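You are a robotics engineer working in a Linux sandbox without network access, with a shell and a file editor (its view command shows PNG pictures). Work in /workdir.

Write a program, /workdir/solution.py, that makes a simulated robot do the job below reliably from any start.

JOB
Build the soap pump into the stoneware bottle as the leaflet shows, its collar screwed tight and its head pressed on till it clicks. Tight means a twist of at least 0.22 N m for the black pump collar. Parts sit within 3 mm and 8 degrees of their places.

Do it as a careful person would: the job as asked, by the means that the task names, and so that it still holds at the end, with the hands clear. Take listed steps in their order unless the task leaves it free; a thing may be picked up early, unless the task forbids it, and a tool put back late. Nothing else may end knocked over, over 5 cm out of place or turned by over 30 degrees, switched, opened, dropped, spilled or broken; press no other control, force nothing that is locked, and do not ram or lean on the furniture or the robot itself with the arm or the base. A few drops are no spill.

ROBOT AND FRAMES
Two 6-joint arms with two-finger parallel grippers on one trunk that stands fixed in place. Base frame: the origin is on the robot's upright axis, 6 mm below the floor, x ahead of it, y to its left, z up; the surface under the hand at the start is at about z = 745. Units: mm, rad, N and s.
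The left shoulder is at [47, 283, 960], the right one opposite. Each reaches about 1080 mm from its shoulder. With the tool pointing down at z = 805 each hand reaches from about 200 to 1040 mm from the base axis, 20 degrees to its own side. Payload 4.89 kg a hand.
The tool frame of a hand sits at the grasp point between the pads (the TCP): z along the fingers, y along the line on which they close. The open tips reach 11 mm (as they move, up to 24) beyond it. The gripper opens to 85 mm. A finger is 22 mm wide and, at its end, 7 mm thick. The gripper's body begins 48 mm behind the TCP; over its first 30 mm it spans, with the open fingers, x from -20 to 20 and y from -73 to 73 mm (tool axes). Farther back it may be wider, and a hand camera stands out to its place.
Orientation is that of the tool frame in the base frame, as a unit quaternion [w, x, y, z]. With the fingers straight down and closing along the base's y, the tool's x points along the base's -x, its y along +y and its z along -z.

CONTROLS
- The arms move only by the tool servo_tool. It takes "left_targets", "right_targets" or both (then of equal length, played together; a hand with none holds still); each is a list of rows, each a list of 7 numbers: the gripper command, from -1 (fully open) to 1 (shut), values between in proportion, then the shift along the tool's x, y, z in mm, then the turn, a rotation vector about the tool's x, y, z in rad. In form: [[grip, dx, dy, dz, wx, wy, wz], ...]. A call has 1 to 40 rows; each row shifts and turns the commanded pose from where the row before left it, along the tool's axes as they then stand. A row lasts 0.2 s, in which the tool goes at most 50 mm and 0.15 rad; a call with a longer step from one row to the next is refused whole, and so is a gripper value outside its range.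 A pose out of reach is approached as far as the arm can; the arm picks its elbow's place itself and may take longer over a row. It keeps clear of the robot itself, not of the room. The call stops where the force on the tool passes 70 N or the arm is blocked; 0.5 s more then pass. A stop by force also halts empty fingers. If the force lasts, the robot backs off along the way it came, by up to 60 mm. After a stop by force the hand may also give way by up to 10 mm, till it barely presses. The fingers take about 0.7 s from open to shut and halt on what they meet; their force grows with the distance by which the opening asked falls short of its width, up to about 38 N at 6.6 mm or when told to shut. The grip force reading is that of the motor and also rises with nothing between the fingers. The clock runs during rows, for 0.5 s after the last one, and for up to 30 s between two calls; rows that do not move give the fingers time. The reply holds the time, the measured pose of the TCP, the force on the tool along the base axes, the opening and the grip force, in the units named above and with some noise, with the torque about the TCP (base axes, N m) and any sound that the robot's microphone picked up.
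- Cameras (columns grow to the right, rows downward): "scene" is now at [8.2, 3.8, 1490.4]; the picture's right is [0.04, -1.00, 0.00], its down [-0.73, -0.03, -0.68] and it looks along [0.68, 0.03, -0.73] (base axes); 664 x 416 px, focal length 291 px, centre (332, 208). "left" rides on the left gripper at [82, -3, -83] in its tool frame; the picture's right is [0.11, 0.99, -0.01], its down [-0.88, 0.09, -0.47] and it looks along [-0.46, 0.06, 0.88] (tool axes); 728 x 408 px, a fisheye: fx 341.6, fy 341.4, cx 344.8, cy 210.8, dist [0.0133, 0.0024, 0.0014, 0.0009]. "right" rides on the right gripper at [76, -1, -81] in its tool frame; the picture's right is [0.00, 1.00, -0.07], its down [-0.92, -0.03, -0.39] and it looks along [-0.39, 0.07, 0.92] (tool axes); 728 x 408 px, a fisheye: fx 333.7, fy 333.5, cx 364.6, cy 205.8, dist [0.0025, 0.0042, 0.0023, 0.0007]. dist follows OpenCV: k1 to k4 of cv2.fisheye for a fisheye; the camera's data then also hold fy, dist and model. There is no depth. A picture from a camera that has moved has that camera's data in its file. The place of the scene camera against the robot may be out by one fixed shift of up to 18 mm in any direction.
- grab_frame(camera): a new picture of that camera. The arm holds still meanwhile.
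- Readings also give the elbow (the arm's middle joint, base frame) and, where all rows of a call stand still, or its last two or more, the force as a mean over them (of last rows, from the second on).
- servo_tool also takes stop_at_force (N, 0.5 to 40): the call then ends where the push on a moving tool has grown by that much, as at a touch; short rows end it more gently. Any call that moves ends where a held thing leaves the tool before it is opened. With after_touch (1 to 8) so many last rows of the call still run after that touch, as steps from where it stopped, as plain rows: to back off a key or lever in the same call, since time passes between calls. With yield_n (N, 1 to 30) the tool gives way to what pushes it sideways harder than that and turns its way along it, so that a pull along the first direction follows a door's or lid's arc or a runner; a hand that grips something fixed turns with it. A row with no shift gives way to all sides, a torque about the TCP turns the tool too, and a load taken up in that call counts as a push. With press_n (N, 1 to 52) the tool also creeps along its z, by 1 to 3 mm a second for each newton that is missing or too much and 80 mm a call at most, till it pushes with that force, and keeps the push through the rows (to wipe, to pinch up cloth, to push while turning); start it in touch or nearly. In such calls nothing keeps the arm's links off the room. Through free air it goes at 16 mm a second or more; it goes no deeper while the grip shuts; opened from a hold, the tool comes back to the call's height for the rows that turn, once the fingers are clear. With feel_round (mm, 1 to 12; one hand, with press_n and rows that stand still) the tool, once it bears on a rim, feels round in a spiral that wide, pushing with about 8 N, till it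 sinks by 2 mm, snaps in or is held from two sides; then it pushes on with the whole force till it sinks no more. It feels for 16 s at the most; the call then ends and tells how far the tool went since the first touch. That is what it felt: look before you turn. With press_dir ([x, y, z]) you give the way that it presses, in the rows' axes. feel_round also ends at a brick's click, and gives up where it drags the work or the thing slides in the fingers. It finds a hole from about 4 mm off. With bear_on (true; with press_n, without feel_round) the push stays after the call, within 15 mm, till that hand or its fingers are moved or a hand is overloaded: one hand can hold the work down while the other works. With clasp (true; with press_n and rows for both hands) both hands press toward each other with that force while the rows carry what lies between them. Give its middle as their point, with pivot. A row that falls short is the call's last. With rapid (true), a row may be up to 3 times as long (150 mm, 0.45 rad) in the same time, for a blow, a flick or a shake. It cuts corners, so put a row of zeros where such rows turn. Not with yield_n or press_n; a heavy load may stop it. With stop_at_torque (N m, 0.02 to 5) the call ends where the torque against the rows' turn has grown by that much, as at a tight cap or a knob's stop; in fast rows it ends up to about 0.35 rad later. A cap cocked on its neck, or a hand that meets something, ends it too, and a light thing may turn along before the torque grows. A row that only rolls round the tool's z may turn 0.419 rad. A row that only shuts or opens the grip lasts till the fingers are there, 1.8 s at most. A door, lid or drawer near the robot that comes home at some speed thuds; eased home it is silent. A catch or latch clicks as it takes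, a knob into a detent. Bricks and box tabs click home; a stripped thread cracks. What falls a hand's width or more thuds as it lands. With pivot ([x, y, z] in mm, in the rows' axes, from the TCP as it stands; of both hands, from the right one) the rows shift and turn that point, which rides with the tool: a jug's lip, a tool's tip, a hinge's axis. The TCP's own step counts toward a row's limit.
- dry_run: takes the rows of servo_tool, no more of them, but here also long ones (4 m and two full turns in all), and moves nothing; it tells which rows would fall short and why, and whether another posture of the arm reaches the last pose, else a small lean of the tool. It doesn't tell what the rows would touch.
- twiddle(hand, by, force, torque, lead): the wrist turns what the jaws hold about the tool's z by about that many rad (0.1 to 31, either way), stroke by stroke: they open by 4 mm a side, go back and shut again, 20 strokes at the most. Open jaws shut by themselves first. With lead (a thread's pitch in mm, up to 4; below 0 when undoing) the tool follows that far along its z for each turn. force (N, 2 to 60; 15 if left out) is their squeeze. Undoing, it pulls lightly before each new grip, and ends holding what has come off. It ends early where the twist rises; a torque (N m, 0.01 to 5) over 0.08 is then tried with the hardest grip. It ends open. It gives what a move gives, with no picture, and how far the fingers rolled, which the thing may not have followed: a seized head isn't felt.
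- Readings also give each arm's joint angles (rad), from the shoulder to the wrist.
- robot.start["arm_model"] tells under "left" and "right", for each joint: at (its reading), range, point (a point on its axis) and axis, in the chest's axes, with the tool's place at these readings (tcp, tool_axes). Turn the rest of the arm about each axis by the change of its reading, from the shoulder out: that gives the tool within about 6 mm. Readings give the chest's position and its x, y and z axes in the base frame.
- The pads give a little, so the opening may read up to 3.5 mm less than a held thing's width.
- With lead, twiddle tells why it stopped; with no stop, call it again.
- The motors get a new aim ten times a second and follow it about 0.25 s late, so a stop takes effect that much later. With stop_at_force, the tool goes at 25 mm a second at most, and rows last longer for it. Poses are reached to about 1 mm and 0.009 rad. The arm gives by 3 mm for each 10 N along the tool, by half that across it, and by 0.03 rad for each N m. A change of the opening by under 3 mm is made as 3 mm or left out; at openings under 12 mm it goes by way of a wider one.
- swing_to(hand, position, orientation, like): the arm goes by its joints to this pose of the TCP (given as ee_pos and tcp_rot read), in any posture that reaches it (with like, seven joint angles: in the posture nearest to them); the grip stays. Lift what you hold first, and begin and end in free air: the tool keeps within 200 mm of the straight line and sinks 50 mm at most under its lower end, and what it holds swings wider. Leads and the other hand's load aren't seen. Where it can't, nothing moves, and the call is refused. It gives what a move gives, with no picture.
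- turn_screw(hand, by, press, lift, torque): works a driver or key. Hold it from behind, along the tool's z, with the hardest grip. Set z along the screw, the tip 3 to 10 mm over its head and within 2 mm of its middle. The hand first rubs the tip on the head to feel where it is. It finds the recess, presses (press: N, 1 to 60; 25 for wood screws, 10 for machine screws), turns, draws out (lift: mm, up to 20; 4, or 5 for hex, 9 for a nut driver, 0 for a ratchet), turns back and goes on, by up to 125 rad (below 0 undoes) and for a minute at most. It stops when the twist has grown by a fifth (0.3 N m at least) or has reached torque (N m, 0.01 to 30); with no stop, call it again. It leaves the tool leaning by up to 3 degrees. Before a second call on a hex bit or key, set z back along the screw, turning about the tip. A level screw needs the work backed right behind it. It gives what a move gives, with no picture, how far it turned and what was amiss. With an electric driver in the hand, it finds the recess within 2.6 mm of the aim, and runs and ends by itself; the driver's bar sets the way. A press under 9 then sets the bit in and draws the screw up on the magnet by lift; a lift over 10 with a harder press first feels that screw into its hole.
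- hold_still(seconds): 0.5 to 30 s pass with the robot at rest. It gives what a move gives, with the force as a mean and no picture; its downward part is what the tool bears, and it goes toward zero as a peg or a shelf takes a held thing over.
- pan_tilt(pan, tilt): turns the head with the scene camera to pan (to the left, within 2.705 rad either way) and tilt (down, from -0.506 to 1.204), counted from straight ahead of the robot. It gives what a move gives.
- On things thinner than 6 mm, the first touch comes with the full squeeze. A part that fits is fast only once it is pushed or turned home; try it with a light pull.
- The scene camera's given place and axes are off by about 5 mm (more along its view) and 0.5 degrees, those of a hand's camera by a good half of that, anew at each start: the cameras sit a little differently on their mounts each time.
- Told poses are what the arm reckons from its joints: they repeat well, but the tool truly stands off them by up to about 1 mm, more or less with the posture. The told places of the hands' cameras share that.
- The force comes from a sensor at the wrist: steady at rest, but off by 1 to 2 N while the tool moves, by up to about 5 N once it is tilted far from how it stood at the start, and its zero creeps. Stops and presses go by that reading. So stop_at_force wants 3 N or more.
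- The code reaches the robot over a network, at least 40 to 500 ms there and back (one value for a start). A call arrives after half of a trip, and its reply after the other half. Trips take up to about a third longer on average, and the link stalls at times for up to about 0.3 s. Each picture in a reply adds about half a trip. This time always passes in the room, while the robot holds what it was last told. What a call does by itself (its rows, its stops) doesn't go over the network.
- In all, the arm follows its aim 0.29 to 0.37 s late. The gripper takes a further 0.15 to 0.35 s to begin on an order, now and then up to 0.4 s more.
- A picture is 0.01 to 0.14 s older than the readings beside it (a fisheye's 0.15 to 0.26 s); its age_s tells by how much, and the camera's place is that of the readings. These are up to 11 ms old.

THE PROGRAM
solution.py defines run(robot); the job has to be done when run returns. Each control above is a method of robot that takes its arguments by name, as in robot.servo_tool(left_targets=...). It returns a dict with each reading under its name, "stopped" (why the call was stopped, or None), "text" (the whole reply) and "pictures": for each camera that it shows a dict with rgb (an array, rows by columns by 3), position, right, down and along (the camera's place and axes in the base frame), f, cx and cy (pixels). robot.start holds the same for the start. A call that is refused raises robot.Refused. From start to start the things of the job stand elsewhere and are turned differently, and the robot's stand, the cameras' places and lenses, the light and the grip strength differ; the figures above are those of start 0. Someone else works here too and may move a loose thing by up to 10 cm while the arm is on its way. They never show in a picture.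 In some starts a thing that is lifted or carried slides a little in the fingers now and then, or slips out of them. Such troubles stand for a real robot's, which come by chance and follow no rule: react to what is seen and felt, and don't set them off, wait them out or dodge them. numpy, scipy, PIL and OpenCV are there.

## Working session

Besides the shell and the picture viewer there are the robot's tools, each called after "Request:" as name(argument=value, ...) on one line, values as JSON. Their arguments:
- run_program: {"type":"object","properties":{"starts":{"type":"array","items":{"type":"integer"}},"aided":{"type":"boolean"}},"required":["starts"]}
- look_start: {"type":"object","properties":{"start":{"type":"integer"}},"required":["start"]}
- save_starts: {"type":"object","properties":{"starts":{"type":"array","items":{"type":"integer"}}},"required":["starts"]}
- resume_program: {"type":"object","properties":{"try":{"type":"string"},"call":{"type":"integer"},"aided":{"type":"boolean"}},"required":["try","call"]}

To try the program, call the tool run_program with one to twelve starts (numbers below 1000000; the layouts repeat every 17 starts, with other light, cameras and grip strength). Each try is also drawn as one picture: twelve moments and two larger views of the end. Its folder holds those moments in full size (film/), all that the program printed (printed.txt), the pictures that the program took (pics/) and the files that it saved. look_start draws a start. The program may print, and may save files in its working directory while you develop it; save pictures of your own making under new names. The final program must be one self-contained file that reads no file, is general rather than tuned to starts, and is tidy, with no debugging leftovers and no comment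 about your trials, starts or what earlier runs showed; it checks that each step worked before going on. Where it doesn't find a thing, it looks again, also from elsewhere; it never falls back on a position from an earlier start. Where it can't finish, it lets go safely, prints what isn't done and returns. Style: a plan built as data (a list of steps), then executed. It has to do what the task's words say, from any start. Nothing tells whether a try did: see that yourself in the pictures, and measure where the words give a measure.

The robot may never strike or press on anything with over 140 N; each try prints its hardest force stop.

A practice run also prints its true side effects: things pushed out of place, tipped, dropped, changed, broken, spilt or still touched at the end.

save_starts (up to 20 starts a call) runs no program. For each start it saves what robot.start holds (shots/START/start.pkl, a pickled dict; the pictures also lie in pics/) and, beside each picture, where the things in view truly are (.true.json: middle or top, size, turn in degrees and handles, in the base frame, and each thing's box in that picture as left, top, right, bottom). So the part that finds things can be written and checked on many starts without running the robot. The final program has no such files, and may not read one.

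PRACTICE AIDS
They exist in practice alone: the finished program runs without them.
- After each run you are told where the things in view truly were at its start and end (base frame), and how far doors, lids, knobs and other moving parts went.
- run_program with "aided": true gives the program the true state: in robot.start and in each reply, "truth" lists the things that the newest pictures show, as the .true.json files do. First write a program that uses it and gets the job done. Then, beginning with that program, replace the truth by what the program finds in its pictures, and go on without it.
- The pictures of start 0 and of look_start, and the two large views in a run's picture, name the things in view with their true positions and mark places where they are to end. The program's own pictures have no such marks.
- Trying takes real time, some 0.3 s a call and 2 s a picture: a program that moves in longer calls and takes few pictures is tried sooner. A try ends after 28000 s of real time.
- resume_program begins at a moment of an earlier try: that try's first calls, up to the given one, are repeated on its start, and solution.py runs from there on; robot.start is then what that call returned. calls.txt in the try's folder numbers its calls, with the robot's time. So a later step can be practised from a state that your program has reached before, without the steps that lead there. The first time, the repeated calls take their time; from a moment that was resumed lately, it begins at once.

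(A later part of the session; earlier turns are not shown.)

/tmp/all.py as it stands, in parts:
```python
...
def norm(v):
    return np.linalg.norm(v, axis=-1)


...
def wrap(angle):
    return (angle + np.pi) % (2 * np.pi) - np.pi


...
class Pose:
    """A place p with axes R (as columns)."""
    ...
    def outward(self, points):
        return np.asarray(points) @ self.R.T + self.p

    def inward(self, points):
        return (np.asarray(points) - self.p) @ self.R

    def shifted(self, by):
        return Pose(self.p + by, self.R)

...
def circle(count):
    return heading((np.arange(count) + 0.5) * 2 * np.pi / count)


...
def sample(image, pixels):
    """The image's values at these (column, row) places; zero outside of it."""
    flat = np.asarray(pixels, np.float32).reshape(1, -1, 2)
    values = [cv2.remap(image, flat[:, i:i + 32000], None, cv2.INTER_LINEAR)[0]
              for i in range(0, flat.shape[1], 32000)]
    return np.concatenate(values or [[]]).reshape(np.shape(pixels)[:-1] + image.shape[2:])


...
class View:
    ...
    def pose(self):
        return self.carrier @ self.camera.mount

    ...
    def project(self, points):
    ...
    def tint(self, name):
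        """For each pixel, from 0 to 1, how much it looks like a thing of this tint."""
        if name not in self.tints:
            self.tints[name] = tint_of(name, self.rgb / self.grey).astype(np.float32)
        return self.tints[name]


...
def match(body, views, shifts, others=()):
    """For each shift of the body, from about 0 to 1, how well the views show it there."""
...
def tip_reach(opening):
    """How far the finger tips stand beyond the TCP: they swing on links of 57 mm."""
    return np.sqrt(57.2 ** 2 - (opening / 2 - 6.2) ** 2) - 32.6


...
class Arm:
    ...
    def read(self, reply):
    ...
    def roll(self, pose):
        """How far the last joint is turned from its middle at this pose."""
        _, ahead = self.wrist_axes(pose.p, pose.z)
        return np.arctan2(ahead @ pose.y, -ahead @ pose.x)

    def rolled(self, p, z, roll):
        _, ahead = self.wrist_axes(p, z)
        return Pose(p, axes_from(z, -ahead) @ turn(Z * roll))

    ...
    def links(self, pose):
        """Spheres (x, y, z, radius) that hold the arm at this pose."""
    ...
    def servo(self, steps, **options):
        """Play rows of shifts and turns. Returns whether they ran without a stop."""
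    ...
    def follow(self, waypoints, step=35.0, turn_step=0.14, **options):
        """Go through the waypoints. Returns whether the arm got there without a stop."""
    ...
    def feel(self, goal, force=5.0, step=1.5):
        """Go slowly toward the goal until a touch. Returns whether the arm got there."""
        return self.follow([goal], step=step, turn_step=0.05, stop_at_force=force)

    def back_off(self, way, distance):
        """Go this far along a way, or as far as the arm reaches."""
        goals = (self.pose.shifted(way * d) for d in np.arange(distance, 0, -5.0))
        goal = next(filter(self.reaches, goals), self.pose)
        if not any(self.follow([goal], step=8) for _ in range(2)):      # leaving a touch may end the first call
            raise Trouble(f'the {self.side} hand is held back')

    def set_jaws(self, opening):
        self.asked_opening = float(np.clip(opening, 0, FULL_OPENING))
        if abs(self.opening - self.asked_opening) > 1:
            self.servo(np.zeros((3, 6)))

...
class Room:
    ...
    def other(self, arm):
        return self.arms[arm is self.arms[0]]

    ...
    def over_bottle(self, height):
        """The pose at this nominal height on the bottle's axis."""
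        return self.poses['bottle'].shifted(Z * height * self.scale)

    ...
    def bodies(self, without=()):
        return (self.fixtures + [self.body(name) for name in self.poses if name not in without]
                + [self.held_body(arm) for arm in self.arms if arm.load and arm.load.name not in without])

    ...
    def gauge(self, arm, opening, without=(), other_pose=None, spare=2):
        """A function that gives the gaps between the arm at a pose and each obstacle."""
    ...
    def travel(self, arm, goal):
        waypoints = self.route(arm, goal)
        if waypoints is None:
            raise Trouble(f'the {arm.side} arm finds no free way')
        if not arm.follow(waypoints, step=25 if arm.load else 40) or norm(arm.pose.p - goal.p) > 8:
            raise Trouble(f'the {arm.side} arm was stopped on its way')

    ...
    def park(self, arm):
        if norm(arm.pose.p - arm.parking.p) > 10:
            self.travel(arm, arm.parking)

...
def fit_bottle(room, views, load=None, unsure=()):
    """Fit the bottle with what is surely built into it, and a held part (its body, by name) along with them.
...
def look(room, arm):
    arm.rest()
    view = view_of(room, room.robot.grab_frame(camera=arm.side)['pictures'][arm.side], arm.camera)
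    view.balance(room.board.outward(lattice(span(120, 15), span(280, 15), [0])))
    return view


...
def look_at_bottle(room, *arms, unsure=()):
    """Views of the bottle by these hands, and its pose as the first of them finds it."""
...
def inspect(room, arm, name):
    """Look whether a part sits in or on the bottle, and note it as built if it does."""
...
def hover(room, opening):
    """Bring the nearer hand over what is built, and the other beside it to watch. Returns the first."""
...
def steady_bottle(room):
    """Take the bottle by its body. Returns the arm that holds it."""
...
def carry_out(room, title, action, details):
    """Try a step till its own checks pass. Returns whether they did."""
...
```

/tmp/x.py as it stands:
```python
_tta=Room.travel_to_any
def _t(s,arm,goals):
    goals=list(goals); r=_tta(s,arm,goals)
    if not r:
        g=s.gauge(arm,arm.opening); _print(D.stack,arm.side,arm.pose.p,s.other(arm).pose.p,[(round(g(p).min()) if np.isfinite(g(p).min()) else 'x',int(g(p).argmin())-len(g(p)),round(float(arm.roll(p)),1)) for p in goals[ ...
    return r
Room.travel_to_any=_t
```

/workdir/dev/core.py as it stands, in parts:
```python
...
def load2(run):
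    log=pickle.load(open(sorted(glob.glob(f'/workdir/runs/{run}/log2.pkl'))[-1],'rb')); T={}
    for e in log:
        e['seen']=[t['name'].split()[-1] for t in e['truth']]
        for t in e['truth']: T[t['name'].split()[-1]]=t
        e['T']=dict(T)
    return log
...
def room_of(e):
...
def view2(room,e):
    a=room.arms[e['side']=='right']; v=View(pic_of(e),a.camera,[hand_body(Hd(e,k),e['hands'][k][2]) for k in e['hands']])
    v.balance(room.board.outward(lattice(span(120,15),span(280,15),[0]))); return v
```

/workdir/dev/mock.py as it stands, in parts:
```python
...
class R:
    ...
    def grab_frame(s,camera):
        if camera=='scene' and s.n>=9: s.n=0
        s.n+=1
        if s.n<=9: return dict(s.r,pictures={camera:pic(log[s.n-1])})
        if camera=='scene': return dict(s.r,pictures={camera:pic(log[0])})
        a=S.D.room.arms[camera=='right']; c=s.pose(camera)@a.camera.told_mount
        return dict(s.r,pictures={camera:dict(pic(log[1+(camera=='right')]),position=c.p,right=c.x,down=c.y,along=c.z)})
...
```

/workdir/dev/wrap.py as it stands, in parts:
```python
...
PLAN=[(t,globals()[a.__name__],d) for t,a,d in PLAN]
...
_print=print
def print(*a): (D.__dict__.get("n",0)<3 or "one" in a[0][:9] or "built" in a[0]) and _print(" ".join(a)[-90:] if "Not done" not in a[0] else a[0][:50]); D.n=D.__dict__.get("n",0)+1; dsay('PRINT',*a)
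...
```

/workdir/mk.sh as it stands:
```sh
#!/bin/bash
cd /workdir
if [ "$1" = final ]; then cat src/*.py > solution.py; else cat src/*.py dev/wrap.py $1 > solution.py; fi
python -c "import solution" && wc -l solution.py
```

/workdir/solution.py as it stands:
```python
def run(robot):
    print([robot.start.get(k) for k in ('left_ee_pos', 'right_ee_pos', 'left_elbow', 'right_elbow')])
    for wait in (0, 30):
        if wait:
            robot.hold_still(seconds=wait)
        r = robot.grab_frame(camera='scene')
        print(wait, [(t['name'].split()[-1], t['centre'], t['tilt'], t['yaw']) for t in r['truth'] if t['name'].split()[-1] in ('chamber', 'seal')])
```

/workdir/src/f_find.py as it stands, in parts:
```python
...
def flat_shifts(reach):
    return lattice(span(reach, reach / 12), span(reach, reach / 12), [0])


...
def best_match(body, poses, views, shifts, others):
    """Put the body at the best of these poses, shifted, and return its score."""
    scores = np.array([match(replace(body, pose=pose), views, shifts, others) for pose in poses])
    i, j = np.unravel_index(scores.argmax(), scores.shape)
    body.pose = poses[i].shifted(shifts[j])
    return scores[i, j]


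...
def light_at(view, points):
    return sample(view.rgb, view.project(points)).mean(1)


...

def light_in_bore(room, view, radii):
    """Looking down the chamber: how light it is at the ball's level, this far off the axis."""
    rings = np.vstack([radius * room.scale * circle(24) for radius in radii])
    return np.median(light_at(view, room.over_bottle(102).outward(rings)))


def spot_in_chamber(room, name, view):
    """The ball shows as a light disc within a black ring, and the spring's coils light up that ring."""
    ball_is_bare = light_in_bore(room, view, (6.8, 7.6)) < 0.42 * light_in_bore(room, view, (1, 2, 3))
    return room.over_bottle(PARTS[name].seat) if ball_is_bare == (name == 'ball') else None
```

Request:
resume_program(try="048_start237", call=115, aided=true)

```text
start 237: the program ran to its end; ended at 227 s after 3 calls; force stops 0; side effects: none; picture: runs/052_start237/film.png
truly, at the start (base frame, mm): red neck seal middle [700.0, -94.0, 758.0], turned -120.0 degrees; white pump chamber middle [900.0, -14.0, 763.0], turned 78.0 degrees; pump spring middle [925.0, 152.0, 767.0], turned -3.0 degrees; blue piston middle [820.0, -67.0, 781.0], turned -33.0 degrees; yellow lock sleeve middle [583.0, -173.0, 752.0], turned 33.0 degrees; black pump collar middle [775.0, -167.0, 768.0], turned 165.0 degrees; black pump head middle [748.0, -243.0, 765.0], turned -110.0 degrees; stoneware bottle middle [787.0, -25.0, 819.0], turned -95.0 degrees
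truly, at the end (base frame, mm): red neck seal middle [788.0, -24.0, 883.0], turned -60.0 degrees; white pump chamber middle [788.0, -24.0, 834.0], turned 122.0 degrees; steel valve ball middle [773.0, 158.0, 771.0], turned -95.0 degrees; pump spring middle [925.0, 152.0, 767.0], turned -3.0 degrees; blue piston middle [820.0, -67.0, 781.0], turned -33.0 degrees; yellow lock sleeve middle [583.0, -173.0, 752.0], turned 33.0 degrees; black pump collar middle [775.0, -167.0, 768.0], turned 165.0 degrees; black pump head middle [749.0, -243.0, 765.0], turned -110.0 degrees; stoneware bottle middle [788.0, -24.0, 819.0], turned -95.0 degrees; pump parts board middle [839.0, -29.0, 776.0], turned -95.0 degrees; pump leaflet middle [1088.0, -49.0, 877.0], turned -95.0 degrees
[[778.6, 43.2, 936.4], [518.3, -399.3, 1079.4], [328.8, 376.1, 1285.9], [15.0, -400.9, 1382.1]]
0 [('seal', [788.0, -24.0, 883.0], 0, -60.0), ('chamber', [788.0, -24.0, 834.0], 0, 122.0)]
30 [('seal', [788.0, -24.0, 883.0], 0, -60.0), ('chamber', [788.0, -24.0, 834.0], 0, 122.0)]
```

Request:
resume_program(try="048_start237", call=119, aided=true)

```text
start 237: the program ran to its end; ended at 235 s after 3 calls; force stops 0; side effects: none; picture: runs/053_start237/film.png
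truly, at the start (base frame, mm): red neck seal middle [700.0, -94.0, 758.0], turned -120.0 degrees; white pump chamber middle [900.0, -14.0, 763.0], turned 78.0 degrees; pump spring middle [925.0, 152.0, 767.0], turned -3.0 degrees; blue piston middle [820.0, -67.0, 781.0], turned -33.0 degrees; yellow lock sleeve middle [583.0, -173.0, 752.0], turned 33.0 degrees; black pump collar middle [775.0, -167.0, 768.0], turned 165.0 degrees; black pump head middle [748.0, -243.0, 765.0], turned -110.0 degrees; stoneware bottle middle [787.0, -25.0, 819.0], turned -95.0 degrees
truly, at the end (base frame, mm): red neck seal middle [788.0, -24.0, 883.0], turned -60.0 degrees; white pump chamber middle [788.0, -24.0, 834.0], turned 122.0 degrees; steel valve ball middle [773.0, 158.0, 771.0], turned -95.0 degrees; pump spring middle [925.0, 152.0, 767.0], turned -3.0 degrees; blue piston middle [820.0, -67.0, 781.0], turned -33.0 degrees; yellow lock sleeve middle [583.0, -173.0, 752.0], turned 33.0 degrees; black pump collar middle [775.0, -167.0, 768.0], turned 165.0 degrees; black pump head middle [749.0, -243.0, 765.0], turned -110.0 degrees; stoneware bottle middle [788.0, -24.0, 819.0], turned -95.0 degrees; pump parts board middle [839.0, -29.0, 776.0], turned -95.0 degrees; pump leaflet middle [1088.0, -49.0, 877.0], turned -95.0 degrees
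[[773.2, 157.6, 835.6], [518.5, -399.2, 1079.3], [354.9, 360.0, 1260.0], [15.2, -401.0, 1381.8]]
0 [('seal', [788.0, -24.0, 883.0], 0, -60.0), ('chamber', [788.0, -24.0, 834.0], 0, 122.0)]
30 [('seal', [788.0, -24.0, 883.0], 0, -60.0), ('chamber', [788.0, -24.0, 834.0], 0, 122.0)]
```

Request:
resume_program(try="048_start237", call=122, aided=true)

```text
start 237: the program ran to its end; ended at 244 s after 3 calls; force stops 0; side effects: the hand isn't clear of sp ball; picture: runs/054_start237/film.png
truly, at the start (base frame, mm): red neck seal middle [700.0, -94.0, 758.0], turned -120.0 degrees; white pump chamber middle [900.0, -14.0, 763.0], turned 78.0 degrees; pump spring middle [925.0, 152.0, 767.0], turned -3.0 degrees; blue piston middle [820.0, -67.0, 781.0], turned -33.0 degrees; yellow lock sleeve middle [583.0, -173.0, 752.0], turned 33.0 degrees; black pump collar middle [775.0, -167.0, 768.0], turned 165.0 degrees; black pump head middle [748.0, -243.0, 765.0], turned -110.0 degrees; stoneware bottle middle [787.0, -25.0, 819.0], turned -95.0 degrees
truly, at the end (base frame, mm): red neck seal middle [787.0, -24.0, 883.0], turned -58.0 degrees; white pump chamber middle [789.0, -23.0, 834.0], turned 123.0 degrees; steel valve ball middle [773.0, 158.0, 771.0], turned -95.0 degrees; pump spring middle [925.0, 152.0, 767.0], turned -3.0 degrees; blue piston middle [820.0, -67.0, 781.0], turned -33.0 degrees; yellow lock sleeve middle [583.0, -173.0, 752.0], turned 33.0 degrees; black pump collar middle [775.0, -167.0, 768.0], turned 165.0 degrees; black pump head middle [749.0, -243.0, 765.0], turned -110.0 degrees; stoneware bottle middle [788.0, -24.0, 819.0], turned -95.0 degrees; pump parts board middle [839.0, -29.0, 776.0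], turned -95.0 degrees; pump leaflet middle [1088.0, -49.0, 877.0], turned -95.0 degrees
[[773.1, 156.8, 790.9], [518.4, -399.2, 1079.3], [370.8, 357.1, 1242.9], [15.0, -400.9, 1382.1]]
0 [('seal', [787.0, -24.0, 883.0], 2, -58.0), ('chamber', [789.0, -23.0, 834.0], 2, 123.0)]
30 [('seal', [787.0, -24.0, 883.0], 2, -58.0), ('chamber', [789.0, -23.0, 834.0], 2, 123.0)]
```

```bash
cd /workdir && python - <<'EOF'
import cv2
im=cv2.imread('runs/054_start237/film.png'); print(im.shape)
h,w=im.shape[:2]
k=1400/w
cv2.imwrite('dev/m.png',cv2.resize(im[int(h*0.55):],None,fx=k,fy=k,interpolation=cv2.INTER_AREA))
EOF
cd dev && python - <<'EOF'
from core import *
log=load2('048_start237'); e=log[31]; room=room_of(e); a=room.arms[0]
hand=Pose(np.array([773.1,156.8,782]),a.pose.R); print('x',hand.x,'y',hand.y,'roll',a.roll(hand))
top=room.top('chamber'); print('chamber top in tool',hand.inward(top), 'gaps',room.gauge(a,25)(hand))
L=a.links(hand); print(L[:14])
EOF
```

```text
(1000, 1280, 3)
x [-1.    0.08 -0.  ] y [0.08 1.   0.  ] roll -0.09953858232420255
chamber top in tool [ -29.15 -179.23 -116.3 ] gaps [13.74  5.19 40.    7.19 40.   40.   40.   40.   40.   40.   40.   40.   40.   40.   40.   40.   40.   40.   40.   40.   40.   40.   40.   40.   40.   40.   40.   40.    7.15 40.   40.   40.   40.
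 40.   40.   40.   40.   40.   40.   40.   40.   40.   40.   40.   40.   40.   40.   40.   40.   40.   40.   40.   40.  ]
[[ 772.83  156.31  907.     41.  ]
 [ 772.77  156.2   935.42   41.  ]
 [ 772.71  156.09  963.84   41.  ]
 [ 772.65  155.98  992.26   41.  ]
 [ 772.59  155.86 1020.68   41.  ]
 [ 772.52  155.75 1049.1    41.  ]
 [ 772.58  155.85 1024.1    47.  ]
 [ 741.81  161.37 1024.05   47.  ]
 [ 711.04  166.89 1024.01   47.  ]
 [ 680.28  172.42 1023.96   47.  ]
 [ 649.51  177.94 1023.92   47.  ]
 [ 674.12  173.52 1023.95   48.  ]
 [ 679.49  203.46 1023.95   48.  ]
 [ 684.86  233.39 1023.95   48.  ]]
```

```bash
cd /workdir && sed -n '1,281p' src/c_sight.py | sed -n '95,281p'; grep -n "_GIVE =" src/*.py
```

```text
    def project(self, points):
        v = self.pose.inward(points)
        if self.bulge is None:
            return self.centre + self.focal * v[..., :2] / v[..., 2:].clip(1)
        off = norm(v[..., :2]).clip(1e-9)
        angle = np.arctan2(off, v[..., 2])
        bent = angle * np.polyval(self.bulge, angle.clip(0, 1.3) ** 2)
        return self.centre + self.focal * v[..., :2] * (bent / off)[..., None]

    def frames(self, pixels):
        inside = (pixels > 3) & (pixels < np.array(self.rgb.shape[1::-1]) - 4)
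        return inside.all(-1) & (norm((pixels - self.centre) / self.focal) < (1.0 if self.bulge else 9))

    def shows(self, points, bodies=()):
        """Which points are in the picture and not hidden by the hands or these bodies."""
        seen, eye = self.frames(self.project(points)), self.pose.p
        for body in [*self.blockers, *bodies]:
            seen[seen] = ~body.hides(eye, points[seen])
        return seen

    def pixel_size(self, point):
        return norm(point - self.pose.p) / self.focal[0]

    def balance(self, points):
        """Take the colour of these points as plain grey."""
        seen = points[self.shows(points)]
        if len(seen) > 20:
            self.grey = np.median(sample(self.rgb, self.project(seen)), 0) + 1
            self.tints.clear()

    @cached_property
    def grain(self):
        """For each pixel, its edge's direction (as cosine and sine of twice the angle) times its clarity."""
        gx, gy = (cv2.Sobel(self.rgb, -1, *way, scale=1 / 8) for way in ((1, 0), (0, 1)))
        xx, xy, yy = (blur((a * b).mean(2), 0.8) for a, b in ((gx, gx), (gx, gy), (gy, gy)))
        return np.dstack([xx - yy, 2 * xy]) / (xx + yy + faint_slope(self.rgb) ** 2)[..., None]

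    def tint(self, name):
        """For each pixel, from 0 to 1, how much it looks like a thing of this tint."""
        if name not in self.tints:
            self.tints[name] = tint_of(name, self.rgb / self.grey).astype(np.float32)
        return self.tints[name]


def surroundings(light, width):
    return cv2.medianBlur((light * 70).clip(0, 255).astype(np.uint8), width).astype(np.float32) / 70


def tint_of(name, rgb):
    """The colours are given as multiples of the board's."""
    light = rgb.mean(2)
    if name == 'black':         # black plastic looks warmer than a shadow does
        warmth = np.log((rgb[..., 0] + 0.03) / (rgb[..., 1] + 0.03)).clip(-0.3, 0.25)
        return ramp(np.log(light + 0.03) - 2 * warmth, -0.65, -1.35)
    if name == 'dark':
        return ramp(np.log(light + 0.05), 0.3, -1.0)
    if name == 'white':
        return ramp(light / surroundings(light, 81).clip(0.7, 1.4), 1.05, 1.4)
    if name == 'steel':
        ground = surroundings(light, 11)
        return ramp(blur(abs(light - ground) / (ground + 0.3), 1.5), 0.03, 0.1)
    red, green, blue = np.log(rgb + 0.12).transpose(2, 0, 1)
    if name == 'red':
        return ramp(red - green, 0.3, 0.6)
    if name == 'yellow':
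        return ramp(np.minimum(red, green) - blue, 0.35, 0.7)
    if name == 'blue':
        return ramp(blue - red, 0.25, 0.55)
    return ramp(np.minimum(green - red + 0.02, green - blue), 0.02, 0.08)


def faint_slope(rgb):
    """The change of colour per pixel that only just counts as an edge."""
    return 1.5 + 0.025 * rgb.mean(-1)


class Trace:
    """Points on the edges of a body that a view should show; the density counts those per radius."""

    def __init__(self, view, body, others=(), density=20):
        eye = body.pose.inward(view.pose.p) / body.size
        spacing = max(1.5, body.mesh.radius / view.pixel_size(body.middle) / density)
        points, along, out, outline = body.mesh.edges_from(eye, spacing / view.focal[0])
        along, out = along @ body.pose.R.T, out @ body.pose.R.T
        places = body.pose.outward(points * body.size)
        own = ~body.hides(view.pose.p, places)
        seen = own.copy()
        seen[own] = view.shows(places[own], [b for b in others if b is not body])
        self.view, self.body, self.share = view, body, seen.sum() / max(1, own.sum())
        self.points, self.outline, places = points[seen], outline[seen], places[seen]
        self.pixels = view.project(places)
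        self.tangents = unit(view.project(places + 0.1 * along[seen]) - self.pixels)
        normals = self.tangents[:, ::-1] * (1, -1)
        self.normals = normals * np.sign(dot(normals, view.project(places + 0.1 * out[seen]) - self.pixels))[:, None]

    def places(self):
        return self.body.pose.outward(self.points * self.body.size)

    def rates(self, body):
        """How many pixels outward the points move with each nudge of their body, the view and its camera."""
        view, places = self.view, self.places()
        way = np.stack([dot(view.project(places + a / 2) - view.project(places - a / 2), self.normals)
                        for a in (X, Y, Z)], 1)
        eye, none = view.pose, np.zeros((len(places), 4))
        return {body: np.c_[way, np.cross(places - body.middle, way), dot(places - body.pose.p, way)],
                view: -np.c_[way, none],
                view.camera: -np.c_[way @ eye.R, np.cross(places - eye.p, way) @ eye.R, none[:, 0]]}

    def score_map(self, reach):
        """How well the picture agrees, summed over the points, for each shift in whole pixels."""
        def windows(image, pixels):
            pad = [(reach + 8,) * 2] * 2 + [(0, 0)] * (image.ndim - 2)
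            u, v = np.rint(pixels).astype(int).T + 8
            return sliding_window_view(np.pad(image, pad), (2 * reach + 1,) * 2, (0, 1))[v, u]

        nx, ny = self.normals.T.astype(np.float32)
        grain = np.array([nx * nx - ny * ny, 2 * nx * ny])
        scores = np.einsum('nkij,kn->ij', windows(self.view.grain, self.pixels), grain)
        if self.body.tint:
            pixels, normals = self.pixels[self.outline], self.normals[self.outline]
            inner, outer = (windows(self.view.tint(self.body.tint), pixels + k * normals).sum(0) for k in (-2, 2))
            scores = (scores + inner - outer) / 2
        return scores

    def edges(self, spread):
        """For each point: how many pixels outward the picture's edge lies, and how sure that is."""
        pixels = self.view.project(self.places())
        steps = span(2.5 * spread + 2, 0.5)
        line = pixels[:, None] + steps[:, None] * self.normals[:, None]
        colours = sum(sample(self.view.rgb, line + k * self.tangents[:, None]) for k in (-1, 0, 1)) / 3
        slope = norm(np.gradient(colours, 0.5, axis=1)) / np.sqrt(3)
        before, here, after = slope[:, :-2], slope[:, 1:-1], slope[:, 2:]
        offsets = steps[1:-1] + 0.25 * (after - before) / (2 * here - before - after).clip(1e-6)
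        weights = (here > before) * (here >= after) * here ** 2 / (here ** 2 + (2 * faint_slope(colours[:, 1:-1])) ** 2)
        weights *= here / slope.max(1, keepdims=True).clip(1e-6)
        if self.body.tint:
            tint = self.view.tint(self.body.tint)
            inner, outer = (sample(tint, line[:, 1:-1] + k * self.normals[:, None]) for k in (-2, 2))
            weights *= np.where(self.outline[:, None], (0.15 + inner - 0.6 * outer).clip(0.05, 1), 0.6)
        weights *= np.exp(-0.5 * (offsets.clip(-99, 99) / spread) ** 2)
        total = weights.sum(1)
        return dot(weights, offsets) / total.clip(1e-9), total / (total + 0.15)


def match(body, views, shifts, others=()):
    """For each shift of the body, from about 0 to 1, how well the views show it there."""
    total, count = np.zeros(len(shifts)), 0.0
    for view in views:
        trace = Trace(view, body, others)
        if trace.share > 0.15:
            moves = view.project(body.middle + shifts) - view.project(body.middle)
            reach = min(int(abs(moves).max()) + 2, 60)
            total += sample(trace.score_map(reach), moves + reach) * trace.share / len(trace.points)
            count += trace.share
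    return total / max(count, 0.4)


def fit(sightings, others=(), spreads=(3, 2, 1.3, 0.9), loose=()):
    """Move the bodies till their edges lie on those in the pictures. The sightings are pairs of a
    view and a body; loose views and cameras move too. Returns how well the edges are borne out."""
    pieces = [(view, body, piece) for view, body in sightings for piece in (body, *body.riders)]
    things = list(dict.fromkeys([body for _, body, _ in pieces] + list(loose)))
    slot = {thing: slice(7 * i, 7 * i + 7) for i, thing in enumerate(things)}
    give = np.concatenate([thing.give for thing in things])
    moved = np.zeros(len(give))
    for spread in spreads:
        traces = [(body, Trace(view, piece, [*others, *(p for v, _, p in pieces if v is view)], density=40))
                  for view, body, piece in pieces]
        for _ in range(3):
            stiffness, pull, support = np.eye(len(give)), -moved, []
            for body, trace in traces:
                if len(trace.points):
                    offsets, weights = trace.edges(spread)
                    rows = np.zeros((len(offsets), len(give)))
                    for thing, rates in trace.rates(body).items():
                        if thing in slot:
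                            rows[:, slot[thing]] = rates * give[slot[thing]]
                    stiffness = stiffness + (rows.T * weights) @ rows
                    pull = pull + (rows.T * weights) @ offsets
                    support += list(weights)
            step = np.linalg.solve(stiffness, pull)
            moved += step
            for thing in things:
                thing.nudge((step * give)[slot[thing]])
    return sum(support) / max(len(support), 25)


src/c_sight.py:19:NO_GIVE = (0,) * 7
src/c_sight.py:20:FLAT_GIVE = (2, 2, 0.02, 0, 0, 0.2, 0)
src/c_sight.py:21:FREE_GIVE = (2, 2, 2, 0.2, 0.2, 0.2, 0)
src/c_sight.py:22:STAND_GIVE = (2, 2, 0.3, 0, 0, 0.2, 0)
src/c_sight.py:23:HELD_GIVE = (0.5, 0.5, 0.5, 0.02, 0.02, 0.02, 0)
src/c_sight.py:24:SWAY_GIVE = (0.5, 0.5, 0, 0, 0, 0.05, 0)
src/c_sight.py:25:PLAY_GIVE = (0.5, 0.5, 0.5, 0, 0, 0.05, 0)
src/c_sight.py:26:UPWARD_GIVE = (0, 0, 1, 0, 0, 0, 0)
```

```bash
cd /workdir/dev && nproc && cat > choff.py <<'EOF'
from core import *
from multiprocessing import Pool
def one(run):
    try: log=load2(run)
    except Exception as ex: return run,[]
    out=[]
    for i,e in enumerate(log[:-1]):
        if re.match('install (ball|spring)/inspect',e['tag']) and len(out)<2:
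            room=room_of(log[i+1]); room.arms=room_of(e).arms; v=view2(room,e)
            ring=room.over_bottle(143.6).outward(16*room.scale*circle(36))
            out.append(round(float((sample(v.tint('red'),v.project(ring))>0.5).mean()),2))
    return run,out
runs=[p.split('/')[-2] for p in sorted(glob.glob('/workdir/runs/0[2-4]*/log2.pkl'))]
with Pool(4) as p: res=[r for r in p.map(one,runs) if r[1]]
print(len(res)); print([r for r in res if max(r[1])>0])
EOF
timeout 550 python choff.py 2>&1 | tail -5
```

```text
2
95
[('048_start237', [0.44, 0.44])]
```

```bash
cd /workdir && python dev/state.py 048_start237 36 > /tmp/x.py && cat >> /tmp/x.py <<'EOF'
def show(robot,tag):
    T={}
    for cam in ('scene','left','right'):
        for t in robot.grab_frame(camera=cam)['truth']: T[t['name'].split()[-1]]=t
        if 'chamber' in T and 'seal' in T and 'bottle' in T: break
    _print(tag,[(n,T[n]['centre'],T[n]['tilt'],T[n]['yaw']) for n in ('seal','chamber','bottle','ball') if n in T])
def trial(room,robot):
    show(robot,'before')
    width=36.6*room.scale
    arm=hover(room,width+SPARE_OPENING)
    look_at_bottle(room,arm,room.other(arm),unsure=['chamber'])
    room.park(room.other(arm))
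    for roll in (-0.8,0.8):
        hand=arm.rolled(room.over_bottle(131).p+Z*tip_reach(width),-Z,roll)
        arm.follow([hand.shifted(Z*30)])
        _print(arm.feel(hand,step=3))
        arm.set_jaws(0); _print(arm.opening,arm.force)
        arm.set_jaws(width+SPARE_OPENING)
        arm.back_off(Z,30)
        show(robot,'pinched')
    arm.back_off(Z,30)
    _print(inspect(room,arm,'ball'))
    show(robot,'end')
EOF
./mk.sh /tmp/x.py; grep -n "^SPARE_OPENING\|^HOVER" src/*.py
```

```text
2122 solution.py
src/g_ways.py:3:SPARE_OPENING = 14.0
src/g_ways.py:4:HOVER = 45.0                                        # how far over a part the hand stops to look at itcall 147
```

Request:
resume_program(try="048_start237", call=147, aided=true)

```text
start 237: the program ran to its end; ended at 308 s after 28 calls; force stops 0; side effects: none; picture: runs/055_start237/film.png
truly, at the start (base frame, mm): red neck seal middle [700.0, -94.0, 758.0], turned -120.0 degrees; white pump chamber middle [900.0, -14.0, 763.0], turned 78.0 degrees; pump spring middle [925.0, 152.0, 767.0], turned -3.0 degrees; blue piston middle [820.0, -67.0, 781.0], turned -33.0 degrees; yellow lock sleeve middle [583.0, -173.0, 752.0], turned 33.0 degrees; black pump collar middle [775.0, -167.0, 768.0], turned 165.0 degrees; black pump head middle [748.0, -243.0, 765.0], turned -110.0 degrees; stoneware bottle middle [787.0, -25.0, 819.0], turned -95.0 degrees
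truly, at the end (base frame, mm): red neck seal middle [786.0, -25.0, 883.0], turned -52.0 degrees; white pump chamber middle [790.0, -25.0, 834.0], turned 128.0 degrees; steel valve ball middle [790.0, -25.0, 851.0], turned -152.0 degrees; pump spring middle [925.0, 152.0, 767.0], turned -3.0 degrees; blue piston middle [820.0, -67.0, 781.0], turned -33.0 degrees; yellow lock sleeve middle [583.0, -173.0, 752.0], turned 33.0 degrees; black pump collar middle [775.0, -167.0, 768.0], turned 165.0 degrees; black pump head middle [749.0, -243.0, 765.0], turned -110.0 degrees; stoneware bottle middle [788.0, -25.0, 819.0], turned -96.0 degrees; pump parts board middle [839.0, -29.0, 776.0], turned -95.0 degrees; pump leaflet middle [1088.0, -49.0, 877.0], turned -95.0 degrees
before [('seal', [787.0, -24.0, 883.0], 2, -55.0), ('chamber', [790.0, -24.0, 834.0], 1, 125.0), ('bottle', [788.0, -24.0, 819.0], 0, -95.0), ('ball', [790.0, -24.0, 851.0], 3, -155.0)]
True
35.1 [ 0.2 -0.6  0.3]
pinched [('seal', [787.0, -24.0, 883.0], 2, -53.0), ('chamber', [790.0, -24.0, 834.0], 2, 128.0), ('bottle', [788.0, -24.0, 819.0], 0, -95.0)]
True
37.4 [ 1.1 -0.8  0.1]
pinched [('seal', [786.0, -25.0, 883.0], 2, -52.0), ('chamber', [790.0, -25.0, 834.0], 1, 128.0), ('bottle', [788.0, -25.0, 819.0], 0, -96.0)]
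False
end [('seal', [786.0, -25.0, 883.0], 2, -52.0), ('chamber', [790.0, -25.0, 834.0], 1, 128.0), ('bottle', [788.0, -25.0, 819.0], 0, -96.0), ('ball', [790.0, -25.0, 851.0], 7, -152.0)]
```

```bash
cd /workdir && python - <<'EOF'
s=open('/tmp/x.py').read()
s=s[:s.index('def trial')]+'''
def trial(room,robot):
    arm=hover(room,14)
    look_at_bottle(room,arm,room.other(arm),unsure=['chamber'])
    hand=Pose(room.top('chamber')+Z*tip_reach(14)+X*2,arm.pose.R)
    arm.feel(hand.shifted(-Z*15),14); arm.servo(np.zeros((8,6)),press_n=45)
    arm.back_off(Z,30)
    show(robot,'pressed')
    width=24.8*room.scale
    arm.set_jaws(width+SPARE_OPENING)
    hand=Pose(room.over_bottle(145.5).p+Z*tip_reach(width),arm.pose.R)
    _print(arm.feel(hand,step=3))
    arm.set_jaws(0); _print(arm.opening,arm.force)
    for k in range(4):
        arm.back_off(Z,5); _print(arm.force)
    show(robot,'lifted')
    arm.feel(hand,force=20)
    arm.set_jaws(width+SPARE_OPENING)
    arm.back_off(Z,50)
    show(robot,'end')
'''
open('/tmp/x.py','w').write(s)
EOF
./mk.sh /tmp/x.py
```

```text
2125 solution.py
```

Request:
resume_program(try="048_start237", call=147, aided=true)

```text
start 237: the program ran to its end; ended at 301 s after 25 calls; force stops 0; side effects: none; picture: runs/056_start237/film.png
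truly, at the start (base frame, mm): red neck seal middle [700.0, -94.0, 758.0], turned -120.0 degrees; white pump chamber middle [900.0, -14.0, 763.0], turned 78.0 degrees; pump spring middle [925.0, 152.0, 767.0], turned -3.0 degrees; blue piston middle [820.0, -67.0, 781.0], turned -33.0 degrees; yellow lock sleeve middle [583.0, -173.0, 752.0], turned 33.0 degrees; black pump collar middle [775.0, -167.0, 768.0], turned 165.0 degrees; black pump head middle [748.0, -243.0, 765.0], turned -110.0 degrees; stoneware bottle middle [787.0, -25.0, 819.0], turned -95.0 degrees
truly, at the end (base frame, mm): red neck seal middle [783.0, -24.0, 883.0], turned -55.0 degrees; white pump chamber middle [787.0, -26.0, 834.0], turned 134.0 degrees; pump spring middle [925.0, 152.0, 767.0], turned -3.0 degrees; blue piston middle [821.0, -67.0, 781.0], turned -33.0 degrees; yellow lock sleeve middle [583.0, -173.0, 752.0], turned 33.0 degrees; black pump collar middle [775.0, -167.0, 768.0], turned 165.0 degrees; black pump head middle [749.0, -243.0, 765.0], turned -110.0 degrees; stoneware bottle middle [784.0, -24.0, 819.0], turned -99.0 degrees; pump parts board middle [839.0, -29.0, 776.0], turned -95.0 degrees; pump leaflet middle [1088.0, -49.0, 877.0], turned -95.0 degrees
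pressed [('seal', [787.0, -24.0, 883.0], 1, -51.0), ('chamber', [790.0, -25.0, 833.0], 2, 131.0), ('bottle', [788.0, -24.0, 819.0], 0, -95.0)]
True
23.7 [2.7 0.5 0.1]
[ 0.3 -0.1 -3.7]
[ 0.5 -0.4 -3.8]
[ 0.  -0.2 -3.5]
[ 0.  -0.4 -4.2]
lifted [('seal', [784.0, -25.0, 903.0], 0, -52.0), ('chamber', [787.0, -25.0, 854.0], 1, 131.0), ('bottle', [785.0, -25.0, 839.0], 0, -95.0)]
end [('seal', [783.0, -24.0, 883.0], 0, -55.0), ('chamber', [787.0, -26.0, 834.0], 1, 134.0), ('bottle', [784.0, -24.0, 819.0], 0, -99.0)]
```

```bash
cd /workdir && python - <<'EOF'
s=open('/tmp/x.py').read()
s=s[:s.index('def trial')]+'''
def trial(room,robot):
    holder=steady_bottle(room); arm=room.other(holder)
    width=24.8*room.scale
    arm.set_jaws(width+SPARE_OPENING)
    def at(): return arm.rolled(room.over_bottle(145.5).p+Z*tip_reach(width),-Z,0)
    room.travel(arm,at().shifted(Z*60))
    fit_bottle(room,[look(room,arm),look(room,holder)],unsure=['chamber'])
    hand=at()
    _print(arm.feel(hand,step=3))
    arm.set_jaws(0); _print(arm.opening,arm.force)
    F=[]
    for k in range(7):
        arm.back_off(Z,5); F.append(round(arm.force[2]))
    _print(F)
    show(robot,'lifted')
    arm.feel(hand,force=32)
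    arm.set_jaws(width+SPARE_OPENING)
    arm.back_off(Z,50)
    holder.set_jaws(FULL_OPENING); holder.back_off(-holder.pose.z,70)
    show(robot,'end')
'''
open('/tmp/x.py','w').write(s)
EOF
./mk.sh /tmp/x.py
```

```text
2127 solution.py
```

Request:
resume_program(try="048_start237", call=147, aided=true)

```text
start 237: the program ran to its end; ended at 312 s after 32 calls; force stops 0; side effects: none; picture: runs/057_start237/film.png
truly, at the start (base frame, mm): red neck seal middle [700.0, -94.0, 758.0], turned -120.0 degrees; white pump chamber middle [900.0, -14.0, 763.0], turned 78.0 degrees; pump spring middle [925.0, 152.0, 767.0], turned -3.0 degrees; blue piston middle [820.0, -67.0, 781.0], turned -33.0 degrees; yellow lock sleeve middle [583.0, -173.0, 752.0], turned 33.0 degrees; black pump collar middle [775.0, -167.0, 768.0], turned 165.0 degrees; black pump head middle [748.0, -243.0, 765.0], turned -110.0 degrees; stoneware bottle middle [787.0, -25.0, 819.0], turned -95.0 degrees
truly, at the end (base frame, mm): red neck seal middle [786.0, -26.0, 883.0], turned -50.0 degrees; white pump chamber middle [789.0, -25.0, 834.0], turned 130.0 degrees; pump spring middle [925.0, 152.0, 767.0], turned -3.0 degrees; blue piston middle [821.0, -67.0, 781.0], turned -33.0 degrees; yellow lock sleeve middle [583.0, -173.0, 752.0], turned 33.0 degrees; black pump collar middle [775.0, -167.0, 768.0], turned 165.0 degrees; black pump head middle [749.0, -243.0, 765.0], turned -110.0 degrees; stoneware bottle middle [787.0, -26.0, 819.0], turned -95.0 degrees; pump parts board middle [839.0, -29.0, 776.0], turned -95.0 degrees; pump leaflet middle [1088.0, -49.0, 877.0], turned -95.0 degrees
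True
23.7 [0.4 1.3 2.4]
[-7, -12, -18, -24, -29, -33, 0]
lifted [('seal', [787.0, -26.0, 883.0], 1, -50.0), ('chamber', [791.0, -26.0, 834.0], 1, 130.0), ('bottle', [788.0, -26.0, 819.0], 1, -95.0)]
end [('seal', [786.0, -26.0, 883.0], 1, -50.0), ('chamber', [789.0, -25.0, 834.0], 2, 130.0), ('bottle', [787.0, -26.0, 819.0], 0, -95.0)]
```

```bash
cd /workdir/dev && cat > chfit.py <<'EOF'
from core import *
from multiprocessing import Pool
def one(run):
    try: log=load2(run)
    except Exception as ex: return run,[]
    out=[]
    for i,e in enumerate(log[:-1]):
        if re.match('install (ball|spring)/inspect',e['tag']) and len(out)<2:
            room=room_of(log[i+1]); room.arms=room_of(e).arms; v=view2(room,e)
            body=room.body('chamber',give=SWAY_GIVE); others=room.bodies(without=['chamber','ball','spring'])
            s=best_match(body,[body.pose],[v],flat_shifts(5),others)
            fit([(v,body)],others)
            off=(body.pose.p-room.poses['bottle'].p)[:2]
            def light(radii,pose): return np.median(light_at(v,pose.outward(np.vstack([r*room.scale*circle(24) for r in radii]))))
            ratios=[light((6.8,7.6),p)/light((1,2,3),p) for p in (room.over_bottle(102),room.over_bottle(102).shifted(np.r_[off,0]))]
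            out.append((e['tag'].split()[1][:4],round(float(norm(off)),1),round(float(s),2),*np.round(ratios,2).tolist(),off.round(1).tolist()))
    return run,out
runs=[p.split('/')[-2] for p in sorted(glob.glob('/workdir/runs/04[3478]*/log2.pkl'))]
with Pool(2) as p: res=[(r,o) for r,os_ in p.map(one,runs) for o in os_]
print(len(res))
for k in ('ball','spri'):
    a=np.array([o[1:5] for r,o in res if o[0]==k and '237' not in r]); print(k,np.percentile(a,[0,5,50,95,100],axis=0))
print([(r,o) for r,o in res if o[1]>0.9])
EOF
timeout 550 python chfit.py 2>&1 | tail -15; grep -n "def flat_shifts" -A3 ../src/*.py;  grep -n "def best_match" -A22 ../src/f_find.py
```

```text
96
ball [[0.   0.71 0.05 0.05]
 [0.1  0.73 0.07 0.06]
 [0.2  0.8  0.12 0.12]
 [0.4  0.83 0.23 0.21]
 [0.6  0.84 0.27 0.26]]
spri [[0.   0.66 0.53 0.59]
 [0.1  0.74 0.62 0.61]
 [0.2  0.8  0.82 0.8 ]
 [0.5  0.83 1.16 1.14]
 [0.6  0.84 1.32 1.28]]
[('048_start237', ('ball', 4.1, 0.76, 1.0399999618530273, 0.23999999463558197, [4.1, 0.3])), ('048_start237', ('ball', 4.1, 0.76, 0.9599999785423279, 0.3400000035762787, [4.1, 0.3]))]
../src/f_find.py:64:def flat_shifts(reach):
../src/f_find.py-65-    return lattice(span(reach, reach / 12), span(reach, reach / 12), [0])
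../src/f_find.py-66-
../src/f_find.py-67-
74:def best_match(body, poses, views, shifts, others):
75-    """Put the body at the best of these poses, shifted, and return its score."""
76-    scores = np.array([match(replace(body, pose=pose), views, shifts, others) for pose in poses])
77-    i, j = np.unravel_index(scores.argmax(), scores.shape)
78-    body.pose = poses[i].shifted(shifts[j])
79-    return scores[i, j]
80-
81-
82-def best_fit(body, trials, views, others):
83-    """Fit these copies of the body, each with its handicap. It takes the best one's pose; returns that one's score."""
84-    results = []
85-    for trial, handicap in trials:
86-        fit(product(views, [trial]), others)
87-        results.append((match(trial, views, NO_SHIFT, others)[0] - handicap, trial.pose))
88-    score, body.pose = max(results, key=lambda result: result[0])
89-    return score
90-
91-
92-def patches(room, tint, height, views, others):
93-    """Places over the board and round it where the views agree on a tint, the clearest first."""
94-    xs, ys = np.arange(-440, 170, 4.0), span(600, 4.0)
95-    floor = room.ground(room.board.outward(lattice(xs, ys, [0])))
96-    total, count = 0, 0.7
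```

```bash
cd /workdir && rm -rf /tmp/src_048 && cp -r src /tmp/src_048 && cat dev/ed.py && python - <<'EOF'
import sys; sys.path.insert(0,'dev')
s=open('src/f_find.py').read()
i=s.index('def light_in_bore')
s=s[:i]+'''def spot_in_chamber(room, name, view):
    """Looking down the chamber, the ball shows as a light disc within a black ring, and the spring's coils
    light up that ring. Returns the pose of the part if it is there."""
    def light(*radii):
        rings = np.vstack([radius * circle(24) + 85.4 * Z for radius in radii])
        return np.median(light_at(view, chamber.pose.outward(rings * room.scale)))

    chamber, others = room.body('chamber', give=SWAY_GIVE), room.bodies(without=['chamber', 'ball'])
    best_match(chamber, [chamber.pose], [view], flat_shifts(5), others)
    fit([(view, chamber)], others)
    if norm(chamber.pose.p - room.poses['chamber'].p) > 1:
        room.poses['chamber'] = chamber.pose
    ball_is_bare = light(6.8, 7.6) < 0.42 * light(1, 2, 3)
    return room.over_bottle(PARTS[name].seat) if ball_is_bare == (name == 'ball') else None


'''
open('src/f_find.py','w').write(s)
s=open('dev/wrap.py').read().replace(' light_in_bore ',' spot_in_chamber '); open('dev/wrap.py','w').write(s)
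s=open('/tmp/x.py').read()
s=s[:s.index('def trial')]+'''
def trial(room,robot):
    global ATTEMPTS
    ATTEMPTS=2
    _print(inspect(room,room.arms[0],'ball'))
    for step in PLAN[6:]:
        if not carry_out(room,*step): break
        if step[0].startswith(('set the b','screw')): show(robot,step[0][:20])
    show(robot,'end')
'''
s=s.replace("'bottle','ball')","'bottle','piston','collar')")
open('/tmp/x.py','w').write(s)
EOF
./mk.sh /tmp/x.py
```

```text
import glob
def F(k): return glob.glob('/workdir/src/%s_*.py'%k)[0] if len(k)==1 else k
def sub(k,a,b,n=1):
    f=F(k); s=open(f).read(); assert s.count(a)>=1,(f,a); assert n==0 or s.count(a)==1,('multi',f,a); open(f,'w').write(s.replace(a,b))
def between(k,a,b,new):
    f=F(k); s=open(f).read(); i=s.index(a); j=s.index(b,i+1) if b else len(s); open(f,'w').write(s[:i]+new+s[j:])
2120 solution.py
```

Request:
resume_program(try="048_start237", call=147, aided=true)

```text
start 237: the program ran to its end; ended at 508 s after 120 calls; force stops 0; side effects: none; picture: runs/058_start237/film.png
truly, at the start (base frame, mm): red neck seal middle [700.0, -94.0, 758.0], turned -120.0 degrees; white pump chamber middle [900.0, -14.0, 763.0], turned 78.0 degrees; pump spring middle [925.0, 152.0, 767.0], turned -3.0 degrees; blue piston middle [820.0, -67.0, 781.0], turned -33.0 degrees; yellow lock sleeve middle [583.0, -173.0, 752.0], turned 33.0 degrees; black pump collar middle [775.0, -167.0, 768.0], turned 165.0 degrees; black pump head middle [748.0, -243.0, 765.0], turned -110.0 degrees; stoneware bottle middle [787.0, -25.0, 819.0], turned -95.0 degrees
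truly, at the end (base frame, mm): red neck seal middle [786.0, -25.0, 884.0], turned -50.0 degrees; white pump chamber middle [790.0, -25.0, 834.0], turned 130.0 degrees; pump spring middle [790.0, -24.0, 901.0], turned -57.0 degrees; blue piston middle [751.0, 120.0, 781.0], turned 32.0 degrees; yellow lock sleeve middle [583.0, -173.0, 752.0], turned 33.0 degrees; black pump collar middle [775.0, -167.0, 768.0], turned 165.0 degrees; black pump head middle [749.0, -243.0, 765.0], turned -110.0 degrees
True
set the blue piston on the spring: the piston touched something short of its opening
set the blue piston on the spring: the piston touched something short of its opening
end [('seal', [786.0, -25.0, 884.0], 2, -50.0), ('chamber', [790.0, -25.0, 834.0], 1, 130.0), ('piston', [751.0, 120.0, 781.0], 0, 32.0), ('collar', [775.0, -167.0, 768.0], 0, 165.0)]
```

```bash
cd /workdir && for d in runs/04[3478]_*; do sed -n '/press_home seal/,/install chamber/p' $d/trace.txt | grep -c 'left the tool'; done | sort | uniq -c; for d in runs/04[3478]_*; do sed -n '/install seal/,/install ball/p' $d/trace.txt | grep 'SOUND' | sed 's/.*SOUND//'; done | sort | uniq -c;  for d in runs/04[3478]_*; do sed -n '/install chamber/,/install ball/p' $d/trace.txt | grep 'lower_in.*True\|spot_on_bottle' | sed 's/.*rel//; s/tilt 0.0 *$//; s/\[0. 0.\]//; s/  */ /g' | tr '\n' '|'; echo " ${d##*start}"; done | tail -24
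python dev/state.py 048_start237 31 > /tmp/y.py && cat >> /tmp/y.py <<'EOF'
def show(robot,tag):
    T={t['name'].split()[-1]:t for t in robot.grab_frame(camera='scene')['truth']}
    _print(tag,[(n,T[n]['centre'],T[n]['tilt'],T[n]['yaw']) for n in ('chamber',) if n in T])
def trial(room,robot):
    arm=room.arms[0]
    show(robot,'at 120 %s'%arm.pose.p)
    for k in range(5):
        ok=arm.feel(arm.pose.shifted(-Z*6),force=4); show(robot,'%s %s %s'%(ok,arm.pose.p,arm.force))
        if not ok: break
    arm.back_off(Z,15); show(robot,'up')
EOF
./mk.sh /tmp/y.py
```

```text
      4 0
     44 1
      4  heard: thud
 [ 0. -0.7] h 28.7 tilt 0.4 [ 2.4 -1.4 -0.3]| h 16.6 | 223
 [0.4 0.5] h 29.0 tilt 0.2 [-0.1 0.8 1.5]| h 16.6 | 224
 [ 0.2 -0.1] h 28.8 tilt 0.1 [-0.1 -0.2 0.5]| h 16.6 | 225
 [-0. 0.2] h 29.8 tilt 0.0 [ 0.4 -1.5 -2.5]| h 16.6 | 226
 [0.6 0.1] h 30.5 tilt 0.2 [-1.2 0.2 2.3]| h 16.6 | 227
 [ 0.1 -0.7] h 29.2 tilt 0.3 [ 1.3 -0.1 0.8]| h 16.6 | 228
 [0.6 1. ] h 28.8 tilt 0.2 [-0.4 -1.8 1.6]| h 16.6 | 229
 [0.2 0.9] h 29.9 tilt 0.2 [ 0.5 -1.5 2.2]| h 16.6 | 230
 [-0.6 1.2] h 29.6 tilt 0.2 [-1.2 -1.8 -0.2]| h 16.6 | 231
 [0.5 0.5] h 30.0 tilt 0.2 [ 0.2 -0.6 1.9]| h 16.6 | 232
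 [-0.3 0.6] h 29.9 tilt 0.3 [ 0.3 -0.4 -0.2]| h 16.6 | 233
 [-0.1 0.5] h 28.6 tilt 0.3 [-1. -0.8 -0.7]| h 16.6 | 234
 [ 1.3 -0.9] h 30.5 tilt 0.6 [ 0.3 -1.3 2.1]| h 16.6 | 230
 [1.3 0.2] h 29.4 tilt 0.3 [-0.8 1.5 -0.8]| h 16.6 | 235
 [-0.9 0.9] h 29.8 tilt 0.5 [-1.8 2.6 1.3]| h 16.6 | 236
 [-0.5 0.5] h 29.1 tilt 0.4 [0.2 2.1 3.1]| h 16.6 | 237
 [-0.2 0.3] h 29.2 tilt 0.2 [0.3 0.2 1.2]| h 16.6 | 238
 [-0.6 0.1] h 29.7 tilt 0.3 [-1.4 -0.1 0.3]| h 16.6 | 239
 [-1.5 -0.2] h 31.1 tilt 0.2 [-0.7 1.1 -0.3]| h 16.6 | 240
 [ 0.7 -0.2] h 30.7 tilt 0.1 [1.9 0. 0.9]| h 16.6 | 241
 [-0.5 -0.1] h 28.9 tilt 0.1 [1.2 1.2 3.5]| h 16.6 | 242
 [ 0.1 -0.2] h 28.3 tilt 0.1 [1.4 3.2 2.3]| h 16.6 | 243
 [-0.2 1.2] h 29.9 tilt 0.2 [ 0.4 -1.8 1.6]| h 16.6 | 244
 [ 0.4 -0.7] h 30.8 tilt 0.2 [-0.4 -2.5 1. ]| h 16.6 | 245
2113 solution.pycall 119
```

Request:
resume_program(try="048_start237", call=120, aided=true)

```text
start 237: the program ran to its end; ended at 215 s after 13 calls; force stops 0; side effects: the hand isn't clear of sp ball; picture: runs/059_start237/film.png
truly, at the start (base frame, mm): red neck seal middle [700.0, -94.0, 758.0], turned -120.0 degrees; white pump chamber middle [900.0, -14.0, 763.0], turned 78.0 degrees; pump spring middle [925.0, 152.0, 767.0], turned -3.0 degrees; blue piston middle [820.0, -67.0, 781.0], turned -33.0 degrees; yellow lock sleeve middle [583.0, -173.0, 752.0], turned 33.0 degrees; black pump collar middle [775.0, -167.0, 768.0], turned 165.0 degrees; black pump head middle [748.0, -243.0, 765.0], turned -110.0 degrees; stoneware bottle middle [787.0, -25.0, 819.0], turned -95.0 degrees
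truly, at the end (base frame, mm): red neck seal middle [788.0, -24.0, 883.0], turned -60.0 degrees; white pump chamber middle [788.0, -24.0, 834.0], turned 122.0 degrees; steel valve ball middle [773.0, 158.0, 771.0], turned -95.0 degrees; pump spring middle [925.0, 152.0, 767.0], turned -3.0 degrees; blue piston middle [820.0, -67.0, 781.0], turned -33.0 degrees; yellow lock sleeve middle [583.0, -173.0, 752.0], turned 33.0 degrees; black pump collar middle [775.0, -167.0, 768.0], turned 165.0 degrees; black pump head middle [749.0, -243.0, 765.0], turned -110.0 degrees; stoneware bottle middle [788.0, -24.0, 819.0], turned -95.0 degrees; pump parts board middle [839.0, -29.0, 776.0], turned -95.0 degrees; pump leaflet middle [1088.0, -49.0, 877.0], turned -95.0 degrees
at 120 [772.6 156.8 798.9] [('chamber', [788.0, -24.0, 834.0], 0, 122.0)]
True [771.8 157.1 792.5] [0.1 0.  0.3] [('chamber', [788.0, -24.0, 834.0], 0, 122.0)]
True [772.1 157.1 787.1] [ 0.3 -0.3  0.7] [('chamber', [788.0, -24.0, 834.0], 0, 122.0)]
True [772.1 156.9 780.8] [ 0.4 -0.1  0.1] [('chamber', [788.0, -24.0, 834.0], 0, 122.0)]
False [772.2 157.2 777.2] [ 0.5 -0.2  0.8] [('chamber', [788.0, -24.0, 834.0], 0, 122.0)]
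up [('chamber', [788.0, -24.0, 834.0], 0, 122.0)]
```

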